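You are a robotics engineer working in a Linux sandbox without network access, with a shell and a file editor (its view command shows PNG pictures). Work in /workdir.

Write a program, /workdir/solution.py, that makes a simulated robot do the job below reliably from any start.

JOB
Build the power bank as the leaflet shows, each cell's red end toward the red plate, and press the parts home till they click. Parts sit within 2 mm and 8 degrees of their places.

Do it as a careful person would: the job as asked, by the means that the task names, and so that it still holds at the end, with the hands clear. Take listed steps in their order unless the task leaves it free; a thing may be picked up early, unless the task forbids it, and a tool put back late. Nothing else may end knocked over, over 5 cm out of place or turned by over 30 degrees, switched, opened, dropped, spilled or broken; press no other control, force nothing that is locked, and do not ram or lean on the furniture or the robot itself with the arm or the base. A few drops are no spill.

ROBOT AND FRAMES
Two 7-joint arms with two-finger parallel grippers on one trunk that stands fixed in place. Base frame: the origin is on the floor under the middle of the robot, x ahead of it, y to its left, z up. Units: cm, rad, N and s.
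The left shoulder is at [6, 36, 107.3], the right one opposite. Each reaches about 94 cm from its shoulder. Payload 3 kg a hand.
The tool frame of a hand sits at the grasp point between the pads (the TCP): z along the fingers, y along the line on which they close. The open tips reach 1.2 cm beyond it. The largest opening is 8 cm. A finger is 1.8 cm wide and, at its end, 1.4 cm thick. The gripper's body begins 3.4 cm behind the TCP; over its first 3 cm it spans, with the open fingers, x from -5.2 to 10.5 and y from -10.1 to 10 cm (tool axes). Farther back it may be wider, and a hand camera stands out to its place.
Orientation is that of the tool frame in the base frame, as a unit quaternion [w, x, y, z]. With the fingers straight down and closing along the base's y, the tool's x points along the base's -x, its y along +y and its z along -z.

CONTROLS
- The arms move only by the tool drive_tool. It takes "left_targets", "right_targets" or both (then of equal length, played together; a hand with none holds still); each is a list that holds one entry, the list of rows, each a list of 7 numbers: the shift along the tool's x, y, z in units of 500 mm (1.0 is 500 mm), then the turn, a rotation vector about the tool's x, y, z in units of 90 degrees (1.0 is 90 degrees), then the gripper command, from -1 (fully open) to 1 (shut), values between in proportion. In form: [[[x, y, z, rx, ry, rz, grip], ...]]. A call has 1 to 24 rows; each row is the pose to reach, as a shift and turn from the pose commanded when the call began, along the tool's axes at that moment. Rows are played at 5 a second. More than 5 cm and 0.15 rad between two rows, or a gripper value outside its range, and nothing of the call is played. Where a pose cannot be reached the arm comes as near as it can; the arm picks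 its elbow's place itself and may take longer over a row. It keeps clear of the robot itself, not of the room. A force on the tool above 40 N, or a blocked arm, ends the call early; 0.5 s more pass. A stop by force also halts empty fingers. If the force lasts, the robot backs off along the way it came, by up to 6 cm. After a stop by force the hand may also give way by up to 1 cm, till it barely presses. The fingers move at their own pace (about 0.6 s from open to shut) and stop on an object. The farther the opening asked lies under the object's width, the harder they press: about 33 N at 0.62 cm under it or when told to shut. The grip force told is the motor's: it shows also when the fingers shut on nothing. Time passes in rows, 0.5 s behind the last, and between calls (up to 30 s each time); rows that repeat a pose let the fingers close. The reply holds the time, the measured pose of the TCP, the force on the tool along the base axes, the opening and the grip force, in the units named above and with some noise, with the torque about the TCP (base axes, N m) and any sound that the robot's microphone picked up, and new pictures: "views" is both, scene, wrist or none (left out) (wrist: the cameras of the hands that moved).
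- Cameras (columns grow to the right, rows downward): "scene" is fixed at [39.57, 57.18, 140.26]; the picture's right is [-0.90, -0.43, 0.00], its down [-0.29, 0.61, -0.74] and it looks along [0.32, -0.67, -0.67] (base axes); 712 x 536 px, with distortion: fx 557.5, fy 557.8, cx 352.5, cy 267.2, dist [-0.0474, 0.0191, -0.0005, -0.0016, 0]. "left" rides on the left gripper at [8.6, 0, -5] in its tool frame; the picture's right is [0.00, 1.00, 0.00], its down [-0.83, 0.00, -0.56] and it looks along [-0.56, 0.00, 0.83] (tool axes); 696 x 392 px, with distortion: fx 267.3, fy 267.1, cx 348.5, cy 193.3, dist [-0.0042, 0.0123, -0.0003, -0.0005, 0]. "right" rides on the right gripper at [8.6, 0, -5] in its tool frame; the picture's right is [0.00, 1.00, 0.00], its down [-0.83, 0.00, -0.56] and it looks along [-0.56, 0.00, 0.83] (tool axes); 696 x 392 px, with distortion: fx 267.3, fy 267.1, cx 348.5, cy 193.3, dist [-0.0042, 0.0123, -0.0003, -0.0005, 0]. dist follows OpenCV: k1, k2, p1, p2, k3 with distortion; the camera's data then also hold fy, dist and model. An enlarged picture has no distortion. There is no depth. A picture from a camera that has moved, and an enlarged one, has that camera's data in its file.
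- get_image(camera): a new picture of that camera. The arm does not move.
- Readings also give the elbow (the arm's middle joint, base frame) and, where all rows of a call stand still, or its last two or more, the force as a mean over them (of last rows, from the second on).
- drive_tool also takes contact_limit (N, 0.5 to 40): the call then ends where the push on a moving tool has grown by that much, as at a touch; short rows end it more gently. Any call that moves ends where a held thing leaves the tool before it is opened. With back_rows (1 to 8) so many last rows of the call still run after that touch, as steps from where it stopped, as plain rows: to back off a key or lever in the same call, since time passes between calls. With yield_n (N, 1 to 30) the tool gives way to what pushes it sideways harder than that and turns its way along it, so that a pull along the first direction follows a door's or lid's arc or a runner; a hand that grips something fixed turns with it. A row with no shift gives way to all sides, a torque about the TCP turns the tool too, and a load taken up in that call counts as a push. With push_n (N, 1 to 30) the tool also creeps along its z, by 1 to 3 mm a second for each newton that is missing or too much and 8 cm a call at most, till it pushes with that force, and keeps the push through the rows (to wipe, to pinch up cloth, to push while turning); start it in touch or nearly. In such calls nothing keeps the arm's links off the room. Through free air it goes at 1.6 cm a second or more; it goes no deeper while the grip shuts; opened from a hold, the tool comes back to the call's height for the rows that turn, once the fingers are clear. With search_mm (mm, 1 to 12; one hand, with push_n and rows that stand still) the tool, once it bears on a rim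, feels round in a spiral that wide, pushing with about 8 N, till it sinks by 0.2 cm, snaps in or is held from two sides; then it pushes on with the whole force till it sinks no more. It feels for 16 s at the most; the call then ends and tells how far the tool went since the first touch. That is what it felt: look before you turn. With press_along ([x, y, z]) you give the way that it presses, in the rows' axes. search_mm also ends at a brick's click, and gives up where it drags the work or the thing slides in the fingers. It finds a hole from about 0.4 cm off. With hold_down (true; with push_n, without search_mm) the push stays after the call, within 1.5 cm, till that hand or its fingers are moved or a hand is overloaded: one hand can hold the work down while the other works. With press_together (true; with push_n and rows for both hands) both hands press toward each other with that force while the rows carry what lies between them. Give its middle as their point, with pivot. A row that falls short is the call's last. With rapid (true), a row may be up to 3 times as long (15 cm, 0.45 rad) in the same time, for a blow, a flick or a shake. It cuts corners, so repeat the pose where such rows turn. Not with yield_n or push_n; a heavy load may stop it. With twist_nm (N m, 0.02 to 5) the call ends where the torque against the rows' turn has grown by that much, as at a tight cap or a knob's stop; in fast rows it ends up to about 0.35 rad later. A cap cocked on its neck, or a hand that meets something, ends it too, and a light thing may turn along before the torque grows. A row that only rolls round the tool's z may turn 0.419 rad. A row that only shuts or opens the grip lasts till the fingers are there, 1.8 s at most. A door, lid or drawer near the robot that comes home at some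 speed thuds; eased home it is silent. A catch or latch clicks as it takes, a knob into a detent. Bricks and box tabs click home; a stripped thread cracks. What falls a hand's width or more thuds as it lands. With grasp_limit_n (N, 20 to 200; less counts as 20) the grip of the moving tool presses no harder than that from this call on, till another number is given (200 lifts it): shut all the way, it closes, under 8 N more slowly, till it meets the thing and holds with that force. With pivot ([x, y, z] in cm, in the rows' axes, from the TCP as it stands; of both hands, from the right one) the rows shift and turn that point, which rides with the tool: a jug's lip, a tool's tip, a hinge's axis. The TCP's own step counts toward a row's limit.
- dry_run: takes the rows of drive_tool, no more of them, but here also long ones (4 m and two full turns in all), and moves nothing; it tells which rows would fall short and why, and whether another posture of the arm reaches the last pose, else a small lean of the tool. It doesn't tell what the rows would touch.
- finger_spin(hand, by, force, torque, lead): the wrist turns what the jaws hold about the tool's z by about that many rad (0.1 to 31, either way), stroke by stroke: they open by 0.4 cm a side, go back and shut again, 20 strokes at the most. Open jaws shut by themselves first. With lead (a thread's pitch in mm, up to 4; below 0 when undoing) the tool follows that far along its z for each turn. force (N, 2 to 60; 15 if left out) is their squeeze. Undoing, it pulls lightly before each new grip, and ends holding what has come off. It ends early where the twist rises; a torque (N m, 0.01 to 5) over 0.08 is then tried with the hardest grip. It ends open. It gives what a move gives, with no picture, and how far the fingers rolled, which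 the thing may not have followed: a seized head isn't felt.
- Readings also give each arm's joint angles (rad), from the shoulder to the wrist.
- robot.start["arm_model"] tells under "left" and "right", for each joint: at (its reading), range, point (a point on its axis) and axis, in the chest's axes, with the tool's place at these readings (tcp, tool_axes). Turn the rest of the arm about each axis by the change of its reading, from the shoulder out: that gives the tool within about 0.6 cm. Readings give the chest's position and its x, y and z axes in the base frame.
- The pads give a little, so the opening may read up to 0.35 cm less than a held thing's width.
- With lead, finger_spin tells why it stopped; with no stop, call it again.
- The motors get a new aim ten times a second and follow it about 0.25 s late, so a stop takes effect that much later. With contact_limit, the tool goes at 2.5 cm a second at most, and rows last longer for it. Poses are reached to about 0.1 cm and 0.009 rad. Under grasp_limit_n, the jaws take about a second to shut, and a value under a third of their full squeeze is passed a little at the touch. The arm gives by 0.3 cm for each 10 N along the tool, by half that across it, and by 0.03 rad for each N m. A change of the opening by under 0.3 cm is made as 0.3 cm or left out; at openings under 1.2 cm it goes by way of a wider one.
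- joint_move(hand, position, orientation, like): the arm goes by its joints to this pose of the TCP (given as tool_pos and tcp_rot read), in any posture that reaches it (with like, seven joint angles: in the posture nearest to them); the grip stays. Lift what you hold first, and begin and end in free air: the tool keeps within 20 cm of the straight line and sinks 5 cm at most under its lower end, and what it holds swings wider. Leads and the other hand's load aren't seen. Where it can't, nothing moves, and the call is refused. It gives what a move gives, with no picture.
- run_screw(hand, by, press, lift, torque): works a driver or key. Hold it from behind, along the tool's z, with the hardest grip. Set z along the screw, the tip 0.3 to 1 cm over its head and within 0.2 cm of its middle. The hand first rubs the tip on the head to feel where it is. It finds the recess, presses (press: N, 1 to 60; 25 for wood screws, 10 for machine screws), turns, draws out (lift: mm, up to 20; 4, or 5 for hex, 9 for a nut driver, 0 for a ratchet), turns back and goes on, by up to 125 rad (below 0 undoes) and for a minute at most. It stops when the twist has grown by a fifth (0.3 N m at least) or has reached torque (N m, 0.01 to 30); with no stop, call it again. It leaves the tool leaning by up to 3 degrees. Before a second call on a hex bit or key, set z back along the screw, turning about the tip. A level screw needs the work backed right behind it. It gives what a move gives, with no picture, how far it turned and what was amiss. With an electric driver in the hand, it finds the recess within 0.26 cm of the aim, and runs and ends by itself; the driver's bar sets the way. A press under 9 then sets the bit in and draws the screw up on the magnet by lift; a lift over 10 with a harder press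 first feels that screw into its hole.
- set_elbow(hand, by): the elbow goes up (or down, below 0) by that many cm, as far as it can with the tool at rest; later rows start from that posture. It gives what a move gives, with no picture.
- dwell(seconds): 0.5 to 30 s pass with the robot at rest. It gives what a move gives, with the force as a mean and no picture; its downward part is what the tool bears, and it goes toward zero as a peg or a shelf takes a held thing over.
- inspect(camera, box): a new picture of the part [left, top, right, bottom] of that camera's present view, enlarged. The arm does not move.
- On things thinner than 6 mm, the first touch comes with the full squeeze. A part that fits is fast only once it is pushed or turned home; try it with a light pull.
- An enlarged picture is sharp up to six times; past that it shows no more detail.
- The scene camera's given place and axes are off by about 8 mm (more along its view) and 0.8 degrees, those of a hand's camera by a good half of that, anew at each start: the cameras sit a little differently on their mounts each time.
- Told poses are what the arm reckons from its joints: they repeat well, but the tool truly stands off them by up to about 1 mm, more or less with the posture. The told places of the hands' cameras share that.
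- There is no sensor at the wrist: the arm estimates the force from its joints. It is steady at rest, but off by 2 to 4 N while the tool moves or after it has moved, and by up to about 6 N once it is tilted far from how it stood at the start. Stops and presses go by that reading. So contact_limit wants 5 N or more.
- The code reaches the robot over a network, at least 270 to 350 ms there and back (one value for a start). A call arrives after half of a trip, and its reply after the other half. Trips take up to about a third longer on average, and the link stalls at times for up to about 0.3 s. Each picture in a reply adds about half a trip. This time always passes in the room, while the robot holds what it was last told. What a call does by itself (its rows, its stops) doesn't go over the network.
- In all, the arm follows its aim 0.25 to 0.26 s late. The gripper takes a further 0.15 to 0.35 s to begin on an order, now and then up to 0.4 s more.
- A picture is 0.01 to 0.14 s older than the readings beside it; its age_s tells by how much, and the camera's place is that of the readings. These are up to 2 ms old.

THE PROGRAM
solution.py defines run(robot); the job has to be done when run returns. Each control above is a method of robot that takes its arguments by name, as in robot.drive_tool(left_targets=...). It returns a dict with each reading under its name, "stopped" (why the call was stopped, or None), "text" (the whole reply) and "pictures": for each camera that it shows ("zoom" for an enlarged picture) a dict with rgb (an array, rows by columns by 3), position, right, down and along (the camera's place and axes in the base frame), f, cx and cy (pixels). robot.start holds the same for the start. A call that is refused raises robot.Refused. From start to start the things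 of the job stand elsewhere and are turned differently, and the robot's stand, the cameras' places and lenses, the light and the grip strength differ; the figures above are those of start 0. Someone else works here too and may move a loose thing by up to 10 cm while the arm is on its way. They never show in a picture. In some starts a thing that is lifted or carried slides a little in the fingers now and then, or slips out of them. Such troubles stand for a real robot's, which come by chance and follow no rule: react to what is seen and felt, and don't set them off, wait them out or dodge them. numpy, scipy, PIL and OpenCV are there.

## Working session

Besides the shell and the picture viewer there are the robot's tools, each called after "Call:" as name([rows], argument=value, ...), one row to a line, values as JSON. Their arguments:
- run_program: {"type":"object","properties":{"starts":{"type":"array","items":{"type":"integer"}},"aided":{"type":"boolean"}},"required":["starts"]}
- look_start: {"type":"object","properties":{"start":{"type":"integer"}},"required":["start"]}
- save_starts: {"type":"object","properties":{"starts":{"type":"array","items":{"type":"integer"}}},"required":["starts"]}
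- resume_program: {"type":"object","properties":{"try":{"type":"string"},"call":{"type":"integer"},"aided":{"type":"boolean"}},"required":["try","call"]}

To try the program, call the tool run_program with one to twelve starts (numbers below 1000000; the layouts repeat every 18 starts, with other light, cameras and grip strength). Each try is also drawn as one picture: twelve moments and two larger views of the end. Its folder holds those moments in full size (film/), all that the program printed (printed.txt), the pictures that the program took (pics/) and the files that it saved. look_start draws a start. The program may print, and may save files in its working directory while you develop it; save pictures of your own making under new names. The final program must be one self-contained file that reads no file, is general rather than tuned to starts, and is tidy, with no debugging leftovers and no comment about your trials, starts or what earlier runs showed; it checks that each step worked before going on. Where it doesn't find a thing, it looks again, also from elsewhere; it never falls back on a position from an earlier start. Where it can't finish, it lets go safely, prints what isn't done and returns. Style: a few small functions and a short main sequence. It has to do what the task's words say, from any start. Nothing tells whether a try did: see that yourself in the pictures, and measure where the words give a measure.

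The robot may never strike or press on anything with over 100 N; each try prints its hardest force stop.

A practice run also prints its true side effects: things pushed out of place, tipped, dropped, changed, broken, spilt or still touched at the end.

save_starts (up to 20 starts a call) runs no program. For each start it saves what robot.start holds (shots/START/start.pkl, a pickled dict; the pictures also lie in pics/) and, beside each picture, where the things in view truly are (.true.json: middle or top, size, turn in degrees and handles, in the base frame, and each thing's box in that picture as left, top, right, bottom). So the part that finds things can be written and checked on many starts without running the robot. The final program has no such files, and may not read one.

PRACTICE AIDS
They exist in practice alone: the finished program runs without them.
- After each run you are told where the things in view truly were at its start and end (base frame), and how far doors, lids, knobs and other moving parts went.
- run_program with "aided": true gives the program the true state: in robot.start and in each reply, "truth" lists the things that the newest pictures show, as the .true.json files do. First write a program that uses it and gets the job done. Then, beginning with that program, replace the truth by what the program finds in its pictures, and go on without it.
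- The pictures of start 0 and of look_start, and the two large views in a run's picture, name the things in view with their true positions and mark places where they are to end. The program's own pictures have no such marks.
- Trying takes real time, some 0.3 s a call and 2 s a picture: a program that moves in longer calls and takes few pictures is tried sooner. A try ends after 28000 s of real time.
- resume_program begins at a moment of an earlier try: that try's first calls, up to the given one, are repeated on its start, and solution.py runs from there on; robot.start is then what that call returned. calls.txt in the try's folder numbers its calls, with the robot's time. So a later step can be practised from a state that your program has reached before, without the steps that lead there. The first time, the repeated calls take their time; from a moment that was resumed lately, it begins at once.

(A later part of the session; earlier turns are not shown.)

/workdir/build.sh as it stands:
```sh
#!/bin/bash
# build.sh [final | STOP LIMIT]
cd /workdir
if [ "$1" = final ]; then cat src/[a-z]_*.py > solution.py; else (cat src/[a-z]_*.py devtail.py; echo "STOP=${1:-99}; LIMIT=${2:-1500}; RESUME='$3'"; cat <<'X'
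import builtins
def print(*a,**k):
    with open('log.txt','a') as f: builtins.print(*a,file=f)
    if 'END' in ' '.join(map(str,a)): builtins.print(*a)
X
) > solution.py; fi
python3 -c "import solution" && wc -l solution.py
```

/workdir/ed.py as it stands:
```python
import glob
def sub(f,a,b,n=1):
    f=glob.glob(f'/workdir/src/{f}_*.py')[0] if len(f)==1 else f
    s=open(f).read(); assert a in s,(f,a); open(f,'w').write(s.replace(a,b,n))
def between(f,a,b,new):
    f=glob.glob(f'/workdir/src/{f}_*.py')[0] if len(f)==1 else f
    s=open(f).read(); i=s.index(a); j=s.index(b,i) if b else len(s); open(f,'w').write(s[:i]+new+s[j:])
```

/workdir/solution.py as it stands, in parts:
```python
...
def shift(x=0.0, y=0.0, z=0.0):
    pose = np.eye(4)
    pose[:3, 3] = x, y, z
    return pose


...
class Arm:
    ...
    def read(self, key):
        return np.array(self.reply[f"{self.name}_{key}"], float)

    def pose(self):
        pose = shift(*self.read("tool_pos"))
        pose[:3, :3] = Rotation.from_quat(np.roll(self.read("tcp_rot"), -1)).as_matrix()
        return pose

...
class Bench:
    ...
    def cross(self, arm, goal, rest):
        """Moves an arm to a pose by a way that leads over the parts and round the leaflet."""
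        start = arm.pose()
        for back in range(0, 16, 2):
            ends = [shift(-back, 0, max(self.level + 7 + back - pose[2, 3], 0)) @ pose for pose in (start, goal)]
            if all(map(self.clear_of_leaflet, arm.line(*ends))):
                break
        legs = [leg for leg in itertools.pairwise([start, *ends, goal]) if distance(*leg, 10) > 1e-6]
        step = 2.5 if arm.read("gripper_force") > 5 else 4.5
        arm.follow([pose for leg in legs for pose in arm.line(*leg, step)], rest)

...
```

```bash
cd /workdir && cat src/b_parts.py && cat src/f_plan.py
```

```text
# ---------------------------------------------------------------- the kit

SIGNS = (-1, 1)
SLOTS = (-8.65, -1.8, 5.05)
BAYS = (-5.225, 1.625)
RACK_SLOTS = (-4.2, 0, 4.2)


def on_top(_, normal):
    return normal[2] > 0.5


def case_shape():
    shell = block(WHITE, 18.4, 5, 0, 0.8, corner=0.4, bevel=0, foot=0.08)
    shapes = [shell.unpainted(on_top).see_through(), recess(18, 4.6, 0.35, 0.8, corner=0.2)]
    shapes += [solid(18.2, 4.8, 0.1, 0.2), paint(WHITE, 18, 4.4, 0.3), recess(3.26, 4.06, 0.2, 0.35, 7.2)]
    shapes += [solid(17.8, 0.17, 0.2, 0.79, y=2.4 * k) + solid(0.17, 4.4, 0.2, 0.79, x=9.1 * k) for k in SIGNS]
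    shapes += [bay.only(abs(bay.samples[:, 4]) > 0.9) for x in BAYS for bay in [recess(4.06, 4.6, 0.2, 0.35, x)]]
    for x, y in itertools.product((-2.5, -1.1), (-1.1, 1.1)):
        shapes += [mark(0.6, 0.14, 0.35, x, y), mark(0.14, 0.6, 0.35, x, y), paint(RED, 0.1, 0.1, 0.35, x, y)]
    for x in SLOTS:
        shapes += [block(WHITE, 0.2, 0.35, 0.35, 0.78, x + 0.25 * k, y, bevel=0)
                   for k in SIGNS for y in (-2.12, 0, 2.12)]
        shapes += [recess(0.3, 4.32, 0.2, 0.35, x)]
    return join(shapes)


def cradle_shape(length=4.0, width=4.46, height=1.07, floor=0.15, wall=0.18, rib=0.28):
    walls = [block(DARK, length, thick, floor, height, y=k * (width - wall) / 2, bevel=0.04)
             for k, thick in ((-1, wall), (0, rib), (1, wall))]
    return join(walls) + block(DARK, length, width, 0, floor, foot=0.14)


def plate_shape(colour, thick=0.24, width=4.26, height=1.9, disc=0.9, level=1.07):
    body = block(colour, thick, width, 0, height, bevel=0.05)
    body = body.only((body.samples[:, 2] > 0.1) | (abs(body.samples[:, 1]) > 1.9))  # rack and slot hide its lower edge
    body = body.unpainted(lambda at, _: (at[2] < 0.65) | (np.hypot(abs(at[1]) - 1.1, at[2] - level) < 0.55))
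    discs = join(mark(disc, disc, thick / 2, 0, 1.1 * k, disc / 2) for k in SIGNS)
    return body + join(discs.moved(shift(z=level) @ turn(k * PI / 2 * Y)) for k in SIGNS)


def cell_shape(across=1.83, half=3.22, band=0.78, nub=0.8, rounding=0.16):
    body = block(PURPLE, across, across, -half, half - band, corner=across / 2, bevel=0, foot=rounding)
    tip = block(DARK, nub, nub, half, half + 0.06, corner=nub / 2).painted(EDGE)
    red_end = block(RED, across, across, -half, band - half, corner=across / 2, bevel=0, foot=rounding)
    ends = red_end + mark(1.3, 1.3, half, corner=0.65)
    return (body + tip + ends.moved(turn(PI * X))).moved(shift(-0.03) @ turn(PI / 2 * Y))


def clamp_shape(length=1.4, width=4.46, height=1.11, top=0.15, leg=0.18):
    legs = join(block(YELLOW, length, leg, 0, height - top, y=k * (width - leg) / 2, bevel=0.03) for k in SIGNS)
    return legs + block(YELLOW, length, width, height - top, height, bevel=0.03)


def board_shape(length=3.2, width=4.0, top=0.46, frame=0.62, height=1.09):
    ports = join(block(WHITE, 1.3, 1.3, top, height, 0.95, y, bevel=0.04) for y in SIGNS)
    sockets = recess(1.36, 2.26, top, frame, -0.7, 0.6) + recess(1.06, 1.06, top, frame, -0.7, -1.3)
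    rim = block(DARK, 1.8, width, top, frame, -0.7, corner=0.11, bevel=0).painted(EDGE).see_through()
    base = block(GREEN, length, width, 0, top, corner=0.11, bevel=0.03, foot=0.12).unpainted(on_top)
    patches = [paint(GREEN, 1, 2, top, -0.7, 0.6), paint(GREEN, 0.7, 0.7, top, -0.7, -1.3),
               paint(DARK, 1.6, 0.1, frame, -0.7, -0.65), paint(DARK, 0.1, 3.7, frame, -1.49),
               paint(DARK, 0.1, 3.7, frame, 0.08)]
    return ports.unpainted(lambda _, normal: normal[2] < 0.5) + sockets + rim + base + join(patches)


def switch_shape(side=1.0, body=1.22, knob=0.5, height=1.61, bevel=0.07):
    return block(BLUE, side, side, 0, body, bevel=bevel) + block(DARK, knob, knob, body, height, corner=knob / 2)


def meter_shape(length=1.3, width=2.2, height=1.6):
    body = block(WHITE, length, width, 0, height, corner=0.07, bevel=0.04, foot=0.12)
    digits = join(mark(0.92, 0.71, height, y=0.465 * k, corner=0.12) for k in SIGNS)
    glass = join(paint(BLACK, 1, 0.1, height, y=y) for y in (-0.92, 0, 0.92))
    return body.unpainted(on_top) + digits + glass


def lid_shape(height=1.84, bevel=0.1):
    hollows = [recess(1.66, 2.56, height - 0.1, height, 6.5, 0.7), mark(1.2, 1.9, height - 0.1, 6.5, 0.7),
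               recess(1.26, 1.26, height - 0.1, height, 6.5, -1.5, 0.63), mark(0.6, 0.6, height - 0.1, 6.5, -1.5, 0.3)]
    shell = block(TEAL, 18.4, 5, 0, height, corner=0.4, bevel=bevel)
    return shell.see_through() + join(hollows) + solid(18.1, 4.7, 0.1, height - 0.11, corner=0.4)


def finger_shape(opening):
    """The two fingers in the tool's frame, with edges on their tips only."""
    tip = join(block(colour, 1.76, 3, low, high, y=-0.3, corner=0.4, bevel=0)
               for colour, low, high in ((DARK, 0, 0.95), (WHITE, 0.95, 1.44)))
    heel = block(DARK, 1.76, 0.5, 0, 0.83, y=-0.275, bevel=0)
    tip = Shape(tip.samples[tip.samples[:, 1] > -0.525],
                [np.vstack([planes, [0, -1, 0, -0.525]]) for planes in tip.solids])
    finger = tip + heel.only(heel.samples[:, 1] < -0.515) + solid(1.76, 3, 0.84, 2.5, y=-2.03)
    return join(finger.moved(turn(angle * Z) @ turn(PI / 2 * X) @ shift(z=opening / 2)) for angle in (0, PI))


@dataclass
class Faces:
    """Two opposite faces to grip: the way from one to the other, and the box that they bound."""
    axis: int
    size: tuple
    middle: tuple = (0, 0, 0)
    cost: float = 0.0


class Kind:
    """A kind of part, with its frame in its middle. A seat is the middle of its underside in the case, and a yaw."""

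    def __init__(self, name, shape, seats, faces, spin=(Z, 1), drop=0.0, clicks=False):
        cloud = shape.cloud()
        self.name, self.faces, self.drop, self.clicks, self.size = name, faces, drop, clicks, np.ptp(cloud, axis=0)
        self.shape = shape.moved(shift(z=self.size[2] / 2 - cloud[:, 2].max()))
        self.cloud = self.shape.cloud()
        self.seats = [shift(x, y, z + self.size[2] / 2 - 0.4) @ turn(yaw * Z) for x, y, z, yaw in seats]
        self.twins = [turn(spin[0] * 2 * PI * k / spin[1]) for k in range(spin[1])]
        self.radius = np.linalg.norm(self.size) / 2

    @cached_property
    def rests(self):
        """All the ways it can lie on a level, upright ones first, as poses over the origin."""
        found, count = [], 12 * int(1 + np.sqrt(self.radius) * 2.2)
        for tip in [turn(PI / 2 * quarters) for quarters in (0 * X, X, -X, Y, -Y, 2 * X)]:
            height = abs(tip[2, :3]) @ self.size
            likely = tip[2, 2] > 0.5 or height < min(2.9, 4 * min(self.size)) and self.radius < 4.5
            for yaw in np.arange(count * likely) * 2 * PI / count:
                pose = shift(z=height / 2) @ turn(yaw * Z) @ tip
                if not found or all(abs(found - pose @ twin).max((1, 2)).min() > 0.01 for twin in self.twins):
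                    found.append(pose)
        return found


PLATE_FACES = [Faces(0, (0.24, 4.26, 1.9)), Faces(1, (0.24, 4.26, 1.9), cost=3)]
CASE = Kind("case", case_shape(), [(0, 0, 0, 0)], [Faces(1, (16, 5, 0.8))])
CRADLE = Kind("cradle", cradle_shape(), [(x, 0, 0.2, 0) for x in BAYS],
              [Faces(1, (4, 4.46, 1.07)), Faces(1, (4, 0.28, 1.07), cost=1), Faces(0, (4, 0.28, 1.07), cost=2)], (Z, 2))
MINUS = Kind("minus plate", plate_shape(DARK), [(x, 0, 0.2, 0) for x in SLOTS[::2]], PLATE_FACES, (Z, 2))
PLUS = Kind("plus plate", plate_shape(RED), [(SLOTS[1], 0, 0.2, 0)], PLATE_FACES, (Z, 2))
RACK = Kind("plates", join(plate_shape(colour).moved(shift(x)) for colour, x in zip((DARK, RED, DARK), RACK_SLOTS)),
            [], [], (Z, 2))
CELL = Kind("cell", cell_shape(), [(x, 1.1 * k, 0.35, yaw) for x, yaw in zip(BAYS, (0, PI)) for k in SIGNS],
            [Faces(0, (6.5, 1.2, 1.5)), Faces(1, (6, 1.84, 0.5), cost=4)], (X, 24), drop=1.4)
CLAMP = Kind("clamp", clamp_shape(), [(x, 0, 1.27, 0) for x in BAYS],
             [Faces(1, (1.4, 4.46, 1.11)), Faces(0, (1.4, 4.46, 1.11), cost=2)], (Z, 2), drop=0.3, clicks=True)
BOARD = Kind("board", board_shape(), [(7.2, 0, 0.2, 0)],
             [Faces(1, (1.3, 3.3, 0.63), (0.95, 0, 0.23)), Faces(1, (3.2, 4, 0.5), (0, 0, -0.3), cost=2),
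              Faces(0, (3.2, 4, 1.09), cost=2)])
SWITCH = Kind("switch", switch_shape(), [(6.5, -1.3, 0.66, 0)],
              [Faces(1, (1, 1, 1.22), (0, 0, -0.2)), Faces(2, (0.5, 0.5, 1.61), cost=2)], (Z, 4), drop=0.1, clicks=True)
METER = Kind("meter", meter_shape(), [(6.5, 0.6, 0.66, 0)],
             [Faces(axis, (1.3, 2.2, 1.6)) for axis in range(3)], (Z, 2), drop=0.4, clicks=True)
LID = Kind("lid", lid_shape(), [(0, 0, 0.8, 0)], [Faces(1, (16, 5, 1.84))], clicks=True)
WINDOW = Kind("window", block(NAVY, 1.6, 2.5, 0, 0.25, corner=0.1, bevel=0.04), [(6.5, 0.7, 2.54, 0)],
              [Faces(axis, (1.6, 2.5, 0.25)) for axis in range(2)], (Z, 2), drop=0.3, clicks=True)
BUTTON = Kind("button", block(ORANGE, 1.2, 1.2, 0, 0.35, corner=0.6, bevel=0.03), [(6.5, -1.5, 2.54, 0)],
              [Faces(1, (0.8, 1.2, 0.35))], (Z, 12), drop=0.2, clicks=True)
STEPS = (CRADLE, MINUS, PLUS, CELL, CLAMP, BOARD, SWITCH, METER, LID, BUTTON, WINDOW)
ORDER = [(kind, seat) for kind in STEPS for seat in kind.seats]
STANDS = {RACK: 0.4, BOARD: 1.1, WINDOW: 1.1, BUTTON: 1.1}  # how high their holders carry them


def built(count):
    """The shape of the case with that many parts in it."""
    return CASE.shape + join(kind.shape.moved(seat) for kind, seat in ORDER[:count])


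# ---------------------------------------------------------------- planning a grasp

PLAY = 0.6  # how much wider than a part the fingers open
DEPTHS = (0.24, 0.3, 0.4, 0.5, 0.65, 0.8, 1.0, 1.2, 1.4)  # of a grip; a shallower one may squeeze the part out
BODY = [(-2.0, 2.0, 0, 10.6, -6, -3.15, 0.3), (-3.6, 3.6, 0, 10.8, -12, -4.3, 1.2), (-7, 7, 0, 7, -26, -11, 0.3),
        (-5.55, 0, 0, 2.2, -8.7, -3.95, 0.3), (6.9, 9.4, 0, 2.2, -8.7, -4.45, 0.3), (0, 11.3, 0, 2.2, -9, -6.1, 1.0)]


@dataclass
class Move:
    """How an arm takes a thing (grasp: the tool's pose in the thing's frame) and how far above its goal it lets go."""
    cost: float
    arm: Arm
    thing: Thing
    grasp: np.ndarray
    width: float
    goal: np.ndarray
    drop: float
    certainty: float = 0.0  # how well the grasp has been seen


def hand_gaps(points, width):
    """How far points in the tool's frame are from the hand while it opens from that width."""
    x, y, z, side = points[..., 0], abs(points[..., 1]), points[..., 2], (width + PLAY) / 2
    fingers = [(-0.88, 0.88, width / 2, side + 1.44, -4, 1.2, 0.4), (-1, 1, width / 2, side + 2, -4, -0.6, 0),
               (-1.1, 1.1, width / 2, side + 2.6, -4, -1.4, 0)]
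    gaps = np.inf
    for x0, x1, y0, y1, z0, z1, rounding in fingers + BODY:
        dx, dy, dz = (np.maximum(abs(v - (low + high) / 2) - (high - low) / 2 + inset, 0)
                      for v, low, high, inset in ((x, x0, x1, rounding), (y, y0, y1, 0), (z, z0, z1, rounding)))
        gaps = np.minimum(gaps, np.maximum(np.sqrt(dx * dx + dz * dz) - rounding, 0) ** 2 + dy * dy)
    return np.sqrt(gaps)


def clearances(tool, offsets, width, obstacles):
    """The hand's gap to the obstacles (up to 0.3) when it is shifted by each of these offsets along its own axes."""
    points = apply(inverse(tool), obstacles).astype(np.float32)
    middle = (offsets.max(0) + offsets.min(0)) / 2
    points = points[hand_gaps(points - middle, width) < 0.3 + np.linalg.norm(offsets - middle, axis=1).max()]
    gaps = np.full(len(offsets), 0.3)
    for part in (points[::29], points[::5], points):
        free = gaps > 0.04
        gaps[free] = hand_gaps(part - offsets[free, None].astype(np.float32), width).min(1, initial=0.3)
    return gaps


def tightness(gaps):
    return np.where(gaps > 0.04, 0.3 / np.maximum(gaps, 0.04) - 1, np.inf)


def awkwardness(arm, tools):
    """The cost of working at each of these poses just above the table."""
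    pitch, sideways, down = tools[..., 2, :3].T
    steep = (-0.62 < pitch) & (pitch < 0.76) & (abs(sideways) < 0.35) & (down < 0)
    return np.where(steep, arm.strain(tools) + 3 * pitch ** 2 + 0.5 * abs(pitch) + 10 * abs(sideways), np.inf)


def approaches(kind):
    """Every way to point the tool at a pair of the kind's faces, as (faces, the tool's turn against them, its pose)."""
    found = {}
    for faces, twin, flip, lean in itertools.product(kind.faces, kind.twins, (0, PI), np.arange(48) * PI / 24):
        way = turn(PI / 2 * (Z, 0 * Z, X)[faces.axis]) @ DOWN @ turn(flip * Z) @ turn(lean * Y)
        pose = twin @ shift(*faces.middle) @ way
        found.setdefault((faces.size, *np.round(pose, 3).ravel()), (faces, way, pose))
    return list(found.values())


def holds(faces, way):
    """Offsets of the tool from the middle of the faces, and how poor the hold is at each."""
    ticks = [spread(length, 0.05) if axis != faces.axis else [0.0] for axis, length in enumerate(faces.size)]
    points = np.stack(np.meshgrid(*ticks), -1).reshape(-1, 3) @ way[:3, :3]
    top = points[abs(points[:, 0]) < 0.5, 2].min() - 0.025
    sideways, depths = np.reshape(np.meshgrid((0, -0.3, 0.3, -0.7, 0.7, -1.2, 1.2, -1.9, 1.9), DEPTHS), (2, -1))
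    offsets = np.outer(sideways, X) + np.outer(top + depths - 1.2, Z)
    x, _, z = (points - offsets[:, None]).T
    touched = (np.hypot(np.maximum(abs(x) - 0.48, 0), np.maximum(z - 0.8, 0)) < 0.4) & (z > -0.5)
    count = touched.sum(0) + 1e-9
    lever = abs(points[:, 0] @ touched / count + faces.middle @ way[:3, 0])
    return offsets, np.where(count > 24, 400 / count + 0.1 / depths ** 2 + 2 * lever + abs(sideways), np.inf)


def plan_move(arms, thing, goals, obstacles, most_drop):
    """The cheapest move that brings the thing to one of the goals, given as (cost, pose), or None."""
    ways, goal_costs, goals = approaches(thing.kind), *map(np.array, zip(*goals))
    drops, options, picks, best = np.linspace(0, most_drop, 1 + round(most_drop / 0.1)), [], {}, None
    for arm in arms:
        costs = awkwardness(arm, thing.pose @ np.array([pose for _, _, pose in ways]))
        costs += 0.02 * distance(arm.pose(), thing.pose, 0)
        for number in np.flatnonzero(costs < np.inf):
            total = costs[number] + ways[number][0].cost + goal_costs + awkwardness(arm, goals @ ways[number][2])
            pitches = np.round(goals[:, 2] @ ways[number][2][:, 0], 1)
            for pitch in np.unique(pitches[total < np.inf]):
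                easiest = [k for k in np.argsort(np.where(pitches == pitch, total, np.inf))[:4] if pitches[k] == pitch]
                options += [(total[k], arm, number, goals[k]) for k in easiest if total[k] < np.inf]
    for cost, arm, number, goal in sorted(options, key=lambda option: option[0])[:1500]:
        faces, way, pose = ways[number]
        width, limit = faces.size[faces.axis], (best.cost - 0.2 if best else np.inf) - cost
        if limit < 0.4:
            break
        if number not in picks:
            offsets, poorness = holds(faces, way)
            own = thing.cloud[abs(apply(inverse(pose), thing.kind.cloud)[:, 1]) > width / 2 + 0.05]
            gaps = clearances(thing.pose @ pose, offsets, width, np.vstack([obstacles, own]))
            picks[number] = offsets, poorness + tightness(gaps)
        offsets, costs = (each[picks[number][1] < limit] for each in picks[number])
        if len(offsets):
            lifted = offsets[:, None] + drops[:, None] * (goal @ pose)[2, :3]
            gaps = clearances(goal @ pose, lifted.reshape(-1, 3), width, obstacles).reshape(len(offsets), -1)
            costs = costs[:, None] + 4 * drops + tightness(gaps)
            k, m = divmod(costs.argmin(), len(drops))
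            if costs[k, m] < limit:
                best = Move(cost + costs[k, m], arm, thing, pose @ shift(*offsets[k]), width, goal, drops[m])
    return best


def seatings(kind, pose):
    """Goals for putting a part into its seat; a plate may enter its slot with a little lean."""
    leans = [(0, 0)]
    if kind in (MINUS, PLUS):
        leans += [(cost, k * steps * PI / 24) for k in SIGNS for cost, steps in ((8, 1), (18, 2))]
    return [(cost, pose @ twin @ shift(z=-0.6) @ turn(lean * Y) @ shift(z=0.6))
            for twin in kind.twins for cost, lean in leans]


def set_downs(kind, spots):
    """Goals for laying a part on free spots: upright, or so nearly that it tips upright, else top to the robot."""
    leans = [(0, turn(0 * X))] + [(cost, turn(k * steps * PI / 24 * axis)) for axis in (X, Y, Z) for k in SIGNS
                                  for cost, steps in ((1, 2), (2.5, 3), (7, 4))]
    goals, steady = [], [rest for rest in kind.rests if rest[2, 3] < 2 * min(kind.size)]
    for rest, twin, (cost, lean) in itertools.product(steady, kind.twins[:4], leans):
        pose = rest @ twin @ lean
        pose[2, 3] = abs(pose[2, :3]) @ kind.size / 2
        goals += [(cost + 20 * (1 - rest[2, 2]) + 3 * rest[0, 2], shift(*spot) @ pose) for spot in spots]
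    return goals
```

```bash
cd /workdir && cat src/d_arm.py
```

```text
# ---------------------------------------------------------------- arms

DOWN = turn(PI * Y)
MOUNT = shift(8.6, 0, -5.1) @ turn(-0.6 * Y) @ turn(PI / 2 * Z)
FRAME = np.array([696, 390])
EASY_POSTURE = [0, -0.3, 0, 2.4, 0, 1, 0]
FINEST = 75     # pixels to the cm beyond which enlarging is of no use
STIFFNESS = 20  # N for each cm that the tool is driven into a thing
SKID = 0.27     # for each such cm, how far it would slide away from the shoulder


class Trouble(Exception):
    """A step did not work as planned."""


class CaseMoved(Trouble):
    """The case is not where it was last seen."""


class Arm:
    def __init__(self, robot, name, side):
        self.robot, self.name, self.side, self.reply = robot, name, side, robot.start
        self.shoulder = np.add(robot.start["chest position"], (6, 36 * side, 0))
        self.home = shift(*self.shoulder + (30, 12 * side, -1)) @ DOWN
        self.lens = Picture(robot.get_image(camera=name)["pictures"][name])
        self.correction, self.white = np.eye(4), 1.0
        self.opening, self.clicks, self.shunned = 8.0, 0, []

    def read(self, key):
        return np.array(self.reply[f"{self.name}_{key}"], float)

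    def pose(self):
        pose = shift(*self.read("tool_pos"))
        pose[:3, :3] = Rotation.from_quat(np.roll(self.read("tcp_rot"), -1)).as_matrix()
        return pose

    def numbers(self, pose):
        """Position, lean from the vertical, and yaw within the wrist's range."""
        lean = unit(np.cross(-Z, pose[:3, 2])) * np.arccos(np.clip(-pose[2, 2], -1, 1))
        middle = heading(apply(pose, -20.7 * Z) - self.shoulder) - 0.785 * self.side
        return np.r_[pose[:3, 3], lean, middle + wrapped(heading((turn(-lean) @ pose @ DOWN)[:3, 0]) - middle)]

    def strain(self, poses):
        """How awkward each of these poses is for the arm; infinite beyond its reach."""
        along = poses[..., :3, 2]
        flange = poses[..., :3, 3] - 20.7 * along - self.shoulder
        span = np.hypot((flange * along).sum(-1), np.linalg.norm(np.cross(flange, along), axis=-1) - 8.8)
        roll = abs(wrapped(heading(poses[..., :3, 1].T) - PI / 2 - heading(flange.T) + 0.785 * self.side))
        cost = np.maximum(abs(span - 48) - 14, 0) ** 2 / 20 + 0.2 * roll + 4 * np.maximum(roll - 2.1, 0)
        for failed in self.shunned:
            cost = cost + 6 * np.exp(-(((poses - failed) / [0.5, 0.5, 0.5, 4]) ** 2).sum((-2, -1)))
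        return np.where((23 < span) & (span < 70.3) & (roll < 2.6), cost, np.inf)

    def line(self, start, goal, step=4.5):
        """Poses from start to goal, a row apart, slower toward both ends."""
        first, change = self.numbers(start), self.numbers(goal) - self.numbers(start)
        rows = max(np.linalg.norm(change[:3]) / step, (np.linalg.norm(change[3:6]) + abs(change[6])) / 0.145)
        shares = np.cumsum([0.5, *[1] * int(rows), 0.5, 0.15])
        stations = first + np.outer(shares / shares[-1], change)
        return [shift(*at[:3]) @ turn(at[3:6]) @ turn(at[6] * Z) @ DOWN for at in stations]

    def play(self, poses, rest=2, **options):
        """Drives through the poses and rests for some rows; tells why it was stopped on the way, if it was."""
        poses, grip = [self.pose()] + poses + poses[-1:] * rest, np.clip(1 - self.opening / 4, -1, 1)
        for first in range(0, len(poses) - 1, 20):
            steps = inverse(poses[first]) @ np.array(poses[first + 1:first + 21])
            rows = [np.r_[step[:3, 3] / 50, rotvec(step) / (PI / 2), grip].tolist() for step in steps]
            self.reply = self.robot.drive_tool(**{self.name + "_targets": [rows]}, **options)
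            self.clicks += any(sound in str(self.reply.get("heard")) for sound in ("snap", "click"))
            if self.reply["stopped"]:
                break
        return self.reply["stopped"]

    def follow(self, poses, rest=2):
        """Drives through free air and checks that the tool got there, if need be with a second go."""
        for way in (poses, None):
            if self.play(way or self.line(self.pose(), poses[-1]), rest):
                raise Trouble(f"the {self.name} arm was stopped: {self.reply['stopped']}")
            if distance(self.pose(), poses[-1], 8) < 0.6:
                return
        self.shunned.append(poses[-1])
        raise Trouble(f"the {self.name} arm fell short")

    def move(self, goal, step=4.5, rest=2):
        self.follow(self.line(self.pose(), goal, step), rest)

    def twist(self):
        """How far the upper arm has wound round; it grows over many moves, till joints come to their ends."""
        return abs(self.read("joint angles")[2])

    def unwind(self):
        """Takes the easy posture again, with the tool where it is."""
        with contextlib.suppress(self.robot.Refused):
            self.reply = self.robot.joint_move(hand=self.name, position=self.read("tool_pos").tolist(),
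                                               orientation=self.read("tcp_rot").tolist(), like=EASY_POSTURE)

    def settle(self, goal, tolerance=0.05):
        """Goes to a pose nearby and works off what error is left."""
        for _ in range(3):
            if distance(self.pose(), goal, 4) > tolerance:
                self.move(goal, 1.0)

    def feel(self, goal, step=0.2):
        """Goes slowly toward the goal till the tool touches something; gives how far above the goal it ends."""
        self.play(self.line(self.pose(), goal, step), contact_limit=6)
        return self.pose()[2, 3] - goal[2, 3]

    def wiggle(self, radius):
        """Rubs lightly round a small spiral, so that a part on the rim of its seat slips in."""
        spiral = [(radius * np.sin(angle / 4), angle) for angle in np.linspace(0, 4 * PI, 17)[1:]]
        poses = [shift(r * np.cos(angle), r * np.sin(angle), -0.15) @ self.pose() for r, angle in spiral]
        self.play(poses + [self.pose()])

    def rise(self, height, step=1.5):
        self.play(self.line(self.pose(), shift(z=height) @ self.pose(), step), rest=0)

    def lower(self, goal, tolerance=0.2):
        """Lowers a part into a seat, with a wiggle if it catches on the rim; gives how far above the goal it ends."""
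        for radius in (0.1, 0.17):
            if (height := self.feel(goal)) < tolerance:
                return height
            self.wiggle(radius)
        return self.feel(goal)

    def press(self, force):
        """Presses down on what the tool touches, up to that force or a click, and eases off again."""
        way = -Z - SKID * unit((self.pose()[:3, 3] - self.shoulder) * (1, 1, 0))
        depth, clicks = 0.0, self.clicks
        while self.clicks == clicks and depth < 2 and (missing := force - self.read("contact_force")[2]) > 2:
            step = min(0.8 * missing / STIFFNESS, 0.45)
            if self.play([shift(*way * step * k / 3) @ self.pose() for k in (1, 2, 3)]):
                return
            depth += step
        self.play([shift(*-way * depth * k / 3) @ self.pose() for k in (1, 2, 3)], rest=0)

    def grip(self, opening):
        self.opening = opening
        self.play([self.pose()], rest=4)
        return self.read("finger_gap")

    def photo(self, points, least_zoom=1.0):
        """An enlarged picture of these points, joined from several where one would be too coarse."""
        local = apply(inverse(self.pose() @ MOUNT @ self.correction), points)
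        pixels = np.clip(self.lens.pixels(local), 0, FRAME)
        middle, extent = (pixels.max(0) + pixels.min(0)) / 2, np.ptp(pixels, axis=0) + 20
        finest = FINEST * np.median(local[:, 2]) / self.lens.focal
        size = np.round(FRAME / np.clip(min(*FRAME / extent, finest), least_zoom, 6))
        tiles = []
        for offset in itertools.product(*map(spread, np.minimum(extent, FRAME), 0.94 * size)):
            corner = np.clip(np.round(middle + offset - size / 2), 0, FRAME - size)
            box = [int(value) for value in (*corner, *corner + size)]
            tiles.append(self.robot.inspect(camera=self.name, box=box)["pictures"]["zoom"])
        picture = Picture(mosaic(tiles), self.correction, self.white)
        return picture.behind(finger_shape(self.read("finger_gap")), self.pose())


def looking_at(point, away, yaw, slant):
    """The tool's pose at which its camera looks at the point from that far away, with that slant from the vertical."""
    camera = shift(*point) @ turn(yaw * Z) @ turn((PI - slant) * Y) @ turn(PI / 2 * Z) @ shift(z=-away)
    return camera @ inverse(MOUNT)
```

```bash
cd /workdir && cat t_drop.py; grep -n -i "left the\|leaves\|slip" runs/045_start169/calls.txt | cut -c1-400 | head; grep -n -i "left the\|leaves\|slip" runs/045_start169/log.txt | cut -c1-400 | head; grep -n -i "left the\|leaves\|slip" runs/037_start166/log.txt | cut -c1-400 | head; ls runs/045_start169 | head -30
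```

```text
from dev import *
import re
for d in sorted(glob.glob('runs/0*_start*')):
    if int(d[5:8])<20 or not os.path.exists(d+'/log.txt'): continue
    L=open(d+'/log.txt').read().split('\n'); ev=[]; plan=None; drops=[]
    for i,l in enumerate(L):
        if '  plan' in l and 'none' not in l: plan=l
        m=re.search(r'held (.*) p\[.*dw=\[(.*?)\]',l)
        if m and float(m[2].split()[2])<-.06: ev.append(f'{m[1][:4]}{float(m[2].split()[2]):.2f}')
        m=re.search(r'REPLY (\d+) stopped in row (\d+).*left the tool',l)
        if m:
            k=re.search(r'plan (.*) at \[(.*?)\]',plan); ev.append(f'OUT:{k[1][:4]}r{m[2]}')
            if k[1]=='cell' and os.path.exists(d+'/q.txt'):
                q={int(x.split()[0]):re.findall(r'\[.*?\]',x) for x in open(d+'/q.txt')}; n=int(m[1])
                a,b=np.array(json.loads(q[n-1][2])),np.array(json.loads(q[n][2])); R=Rotation.from_quat(np.roll(json.loads(q[n][3]),-1)).as_matrix()
                sv=next((x for x in L[i:] if 'SURVEY' in x),'')
                drops.append(f"   from {a.round()} stop {b.round()} axis {np.degrees(heading(R[:,1]))%180:.0f} way {np.degrees(heading(b-a))%180:.0f} -> {re.search(r'cell[^|]*',sv)[0]}")
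    if ev: print(d[5:],*ev); [print(x) for x in drops]
89:[534|469]    REPLY 241 stopped in row 14 (left hand): the held thing left the tool; the commanded pose  {} []
90:Trying again: the left arm was stopped: stopped in row 14 (left hand): the held thing left the tool; the commanded pose is now the measured one
145:[890|780]    REPLY 389 stopped in row 8 (left hand): the held thing left the tool; the commanded pose i {} []
147:Trying again: the left arm was stopped: stopped in row 8 (left hand): the held thing left the tool; the commanded pose is now the measured one
95:[603|667]    REPLY 268 stopped in row 5 (left hand): the held thing left the tool; the commanded pose i {} []
97:Trying again: the left arm was stopped: stopped in row 5 (left hand): the held thing left the tool; the commanded pose is now the measured one
b125.pkl
b161.pkl
b196.pkl
b230.pkl
b267.pkl
b303.pkl
b339.pkl
b378.pkl
b415.pkl
b439.pkl
b463.pkl
b487.pkl
b512.pkl
b536.pkl
b560.pkl
b61.pkl
b95.pkl
calls.txt
film
film.png
fits.jsonl
log.txt
p001.json
p001.png
p002.json
p002.png
p003.json
p003.png
p004.json
p004.png
```

```bash
cd /workdir && python3 t_drop.py | cut -c1-330; sed -n 84,96p runs/045_start169/log.txt | cut -c1-300; sed -n 140,152p runs/045_start169/log.txt | cut -c1-300
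```

```text
020_start101 cell-0.24
020_start105 minu-0.39
020_start78 OUT:cellr4 cell-0.13 OUT:windr15
020_start85 clam-0.13 OUT:boarr8 OUT:windr6
020_start92 plus-0.26 cell-0.11 clam-0.11 wind-0.14
020_start93 cell-0.12 cell-0.12 cell-0.10 clam-0.13 clam-0.12 swit-0.11
020_start95 clam-0.10
022_start101 cell-0.26
022_start104 cell-0.11
022_start105 minu-0.13 cell-0.12
022_start108 crad-0.47 cell-0.12 swit-0.25
022_start91 cell-0.12 cell-0.10
024_start106 crad-0.27 cell-0.13 OUT:switr14 OUT:lidr4
024_start108 cell-0.12 clam-0.27
024_start85 swit-0.11 OUT:lidr6
024_start91 plus-0.39 cell-0.11
028_start128 cell-0.12 cell-0.11 clam-0.12
028_start129 cell-0.12 swit-0.12
028_start131 clam-0.11
028_start134 clam-0.11 swit-0.11
028_start135 cell-0.11
029_start130 OUT:windr4 OUT:windr13 OUT:windr5 OUT:windr9
029_start136 OUT:cellr9
   from [46. 27. 79.] stop [52. 17. 81.] axis 143 way 123 -> cell 0.85@37,29 0.78@50,20 0.65@72,28 
029_start137 cell-0.09
029_start138 cell-0.11 clam-0.10 swit-0.12
029_start141 cell-0.13
029_start143 cell-0.14 OUT:cellr6 OUT:windr9
   from [67.  6. 82.] stop [67.  6. 80.] axis 100 way 14 -> cell 0.91@85,30 0.87@50,5 0.86@67,35 0.53@67,6 
030_start144 cell-0.11 cell-0.11
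030_start145 cell-0.11
030_start146 clam-0.07
030_start147 cell-0.11 cell-0.12 swit-0.25 lid-0.10
030_start148 plus-0.13 OUT:meter11
030_start150 cell-0.12 OUT:windr3
030_start151 clam-0.11
037_start165 cell-0.10 cell-0.12 OUT:clamr3
037_start166 minu-0.12 plus-0.13 OUT:cellr5 cell-0.25
   from [32. 19. 78.] stop [32. 19. 81.] axis 42 way 138 -> cell 0.84@52,23 0.75@36,13 0.58@55,33 
037_start167 cell-0.12
044_start166 plus-0.39
045_start168 minu-0.13 clam-0.11
045_start169 OUT:cellr14 OUT:cellr8
   from [56. 26. 78.] stop [59.  7. 81.] axis 116 way 97 -> cell 0.94@64,25 0.87@70,1 0.85@60,12 0.80@48,15 
   from [48. 15. 79.] stop [53.  6. 81.] axis 126 way 121 -> cell  
045_start171 clam-0.12
045_start172 cell-0.25 cell-0.27
045_start173 cell-0.12
[501|442] PART cell 5 call 230
[512|451]   examine(0.94) up=[0. 0. 1.] cell p[50, 51] s=0.89 dw=[ 0.09  0.05 -0.02] r=[ 0.1 -0.1  0.1] 
[512|454]   plan cell at [56.43 25.53 74.75] left cost=6.3 w=6.5 g=[-0.   -0.    1.45] pitch=[ 0. -0.] drop=0.8 goal=[59.85 -0.95 75.11] up=1.00 (2.8s)
[520|459]   pick cell p[52] s=0.94 dw=[0.   0.05 0.02] r=[ 0.  -0.1  0.1] 
[526|462]   feel <genexpr> #238 from [-0.05 -0.04  1.76] end [0.04 0.03 0.03] r=[-0.2  0.2 -0.2] F=[1.3 0.5 1.3] gap=7.1
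[534|469]    REPLY 241 stopped in row 14 (left hand): the held thing left the tool; the commanded pose  {} []
Trying again: the left arm was stopped: stopped in row 14 (left hand): the held thing left the tool; the commanded pose is now the measured one
[569|509] SURVEY p 56 level 73.84 case [60.51 -6.22 74.24] lid 0.89@45,-15 | cell 0.94@64,25 0.87@70,1 0.85@60,12 0.80@48,15 | cradle 0.36@58,23 | board 0.72@56,-23 0.47@89,11 | clamp 0.94@74,-16 0.83@74,-9 | minus plate  | plus plate  | meter 0.86@57,-1 0.50@91,13 | window 0.73@68,-25 | switch 0.71
[569|509] PART cell 5 call 267
[595|523]   examine(0.94) up=[-0.  0.  1.] cell p[57, 58] s=0.92 dw=[0.12 0.03 0.24] r=[ 0.1  0.1 -0. ] 
[595|525]   plan cell at [63.91 24.58 74.75] left cost=6.1 w=6.5 g=[-0.   -0.    1.45] pitch=[-0. -0.] drop=0.8 goal=[59.89 -0.91 75.1 ] up=1.00 (1.7s)
[605|531]   pick cell p[59] s=0.95 dw=[-0.    0.07  0.01] r=[-0.  -0.3 -0.1] 
[611|534]   feel <genexpr> #277 from [-0.04 -0.05  1.8 ] end [-0.07  0.05 -0.01] r=[-0.3 -0.3  0. ] F=[ 0.5 -0.3  1.7] gap=7.05
[854|749] PART cell 8 call 378
[864|758]   examine(0.80) up=[-0. -0.  1.] cell p[78, 79] s=0.96 dw=[0.06 0.07 0.19] r=[-0.   0.1 -0.2] 
[864|765]   plan cell at [47.63 14.82 75.15] left cost=6.7 w=6.5 g=[-0.   -0.    1.45] pitch=[ 0. -0.] drop=0.9 goal=[61.41 -8.05 75.1 ] up=1.00 (6.9s)
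[877|772]   pick cell p[80] s=0.96 dw=[0.07 0.06 0.05] r=[-0.  -0.2 -0.1] 
[883|774]   feel <genexpr> #386 from [-0.06  0.    1.75] end [ 0.01 -0.03  0.08] r=[ 0.  -0.1  0.3] F=[1.5 1.1 1.4] gap=7.07
[890|780]    REPLY 389 stopped in row 8 (left hand): the held thing left the tool; the commanded pose i {} []
[893|781]    REPLY 390 None {'heard': 'thud, thud'} []
Trying again: the left arm was stopped: stopped in row 8 (left hand): the held thing left the tool; the commanded pose is now the measured one
[925|818] SURVEY p 84 level 73.84 case [60.57 -6.41 74.24] lid 0.87@45,-15 | cell  | cradle 0.36@58,23 | board 0.76@56,-23 0.33@57,1 | clamp 0.87@74,-9 0.83@74,-16 | minus plate  | plus plate  | meter 0.90@57,-1 0.35@47,-21 | window 0.51@68,-25 | switch 0.64@58,-31 | button 0.82@67,-30 0.41@89,31
[925|818] PART cell 8 call 415
Trying again: no cell was found
[970|862] SURVEY p 88 level 73.84 case [60.56 -6.41 74.24] lid 0.87@45,-15 | cell  | cradle 0.36@58,23 | board 0.71@56,-23 0.32@57,1 | clamp 0.92@74,-9 0.83@74,-16 | minus plate  | plus plate  | meter 0.90@57,-1 | window 0.67@68,-25 | switch 0.61@58,-31 | button 0.76@67,-30 0.54@62,-5
[970|862] PART cell 8 call 439
```

View /workdir/runs/045_start169/film.png

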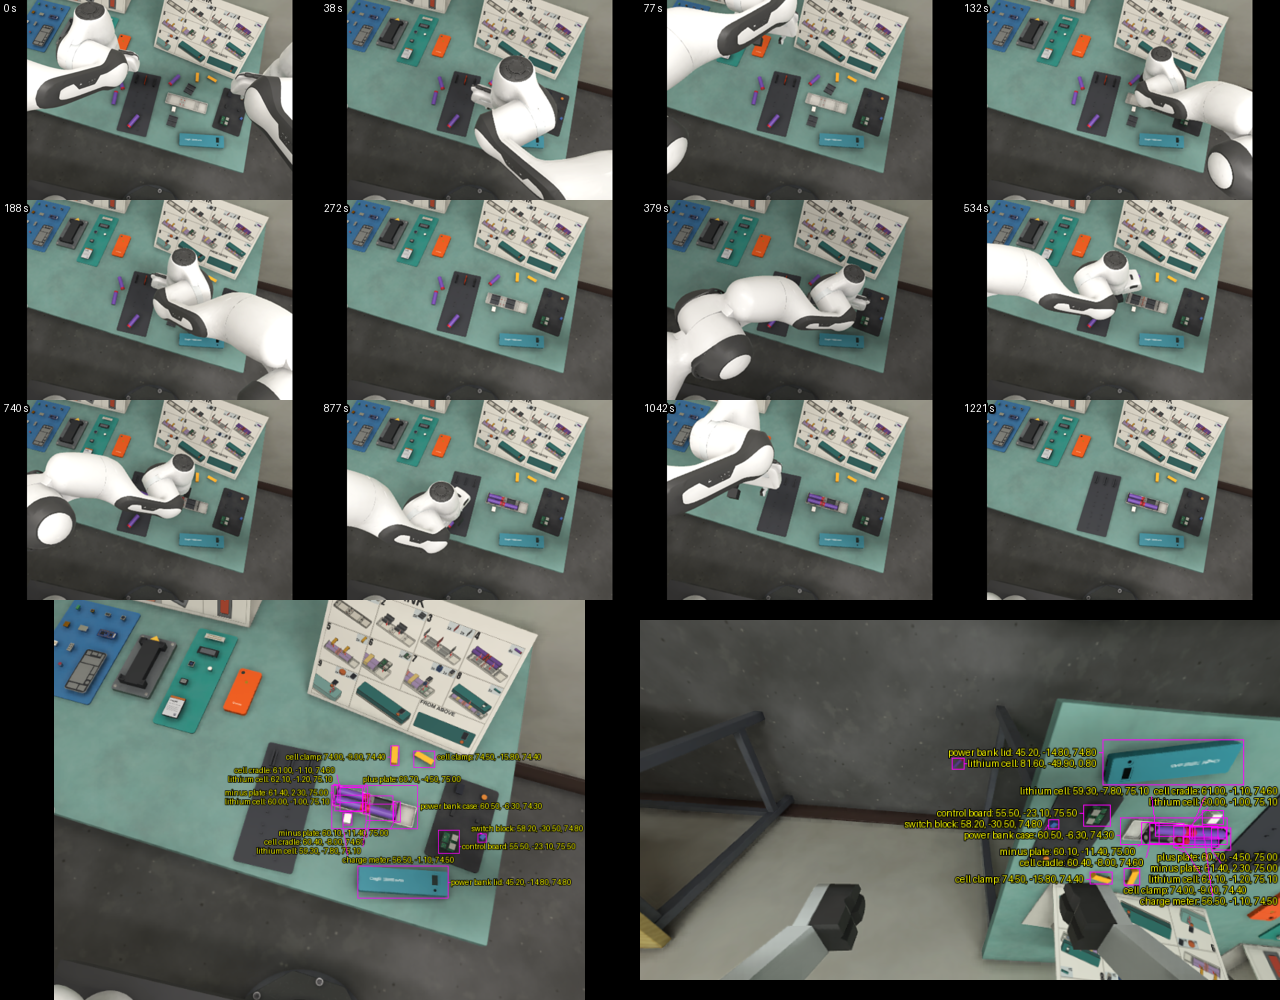

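```bash
cd /workdir && python3 - <<'E'
from ed import *
sub('g','''        start = arm.pose()
        for back in range(0, 16, 2):
            ends = [shift(-back, 0, max(self.level + 7 + back - pose[2, 3], 0)) @ pose for pose in (start, goal)]
''','''        start, (height, step) = arm.pose(), (6, 2.5) if arm.read("gripper_force") > 5 else (7, 4.5)
        for back in range(0, 16, 2):
            ends = [shift(-back, 0, max(self.level + height + back - pose[2, 3], 0)) @ pose for pose in (start, goal)]
''')
sub('g','''        step = 2.5 if arm.read("gripper_force") > 5 else 4.5
''','')
sub('g','''"""Moves an arm to a pose by a way that leads over the parts and round the leaflet."""''','''"""Moves an arm to a pose, over the parts and round the leaflet; lower and slower if it carries a part."""''')
E
diff -r src src_045; ./build.sh final; awk 'length>120' solution.py | wc -l; cp solution.py final_047.py; cp -r src src_047; python3 -m pyflakes solution.py 2>&1 | head
```

```text
diff -r src/g_bench.py src_045/g_bench.py
88,89c88,89
<         """Moves an arm to a pose, over the parts and round the leaflet; lower and slower if it carries a part."""
<         start, (height, step) = arm.pose(), (6, 2.5) if arm.read("gripper_force") > 5 else (7, 4.5)
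---
>         """Moves an arm to a pose by a way that leads over the parts and round the leaflet."""
>         start = arm.pose()
91c91
<             ends = [shift(-back, 0, max(self.level + height + back - pose[2, 3], 0)) @ pose for pose in (start, goal)]
---
>             ends = [shift(-back, 0, max(self.level + 7 + back - pose[2, 3], 0)) @ pose for pose in (start, goal)]
94a95
>         step = 2.5 if arm.read("gripper_force") > 5 else 4.5
1613 solution.py
0
python3.13: No module named pyflakes
```

```bash
cd /workdir && cp src_045/g_bench.py src/g_bench.py && python3 - <<'E'
from ed import *
sub('g','''        start = arm.pose()
        for back in range(0, 16, 2):
            ends = [shift(-back, 0, max(self.level + 7 + back - pose[2, 3], 0)) @ pose for pose in (start, goal)]
''','''        start = arm.pose()
        height = self.level + 6 + 3.5 * max(np.hypot(*pose[:2, 2]) for pose in (start, goal))  # a leaning hand dips
        for back in range(0, 16, 2):
            ends = [shift(-back, 0, max(height + back - pose[2, 3], 0)) @ pose for pose in (start, goal)]
''')
E
diff -r src src_045; ./build.sh final; awk 'length>120' solution.py | wc -l; cp solution.py final_047.py; rm -rf src_047; cp -r src src_047
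```

```text
diff -r src/g_bench.py src_045/g_bench.py
90d89
<         height = self.level + 6 + 3.5 * max(np.hypot(*pose[:2, 2]) for pose in (start, goal))  # a leaning hand dips
92c91
<             ends = [shift(-back, 0, max(height + back - pose[2, 3], 0)) @ pose for pose in (start, goal)]
---
>             ends = [shift(-back, 0, max(self.level + 7 + back - pose[2, 3], 0)) @ pose for pose in (start, goal)]
1615 solution.py
0
```

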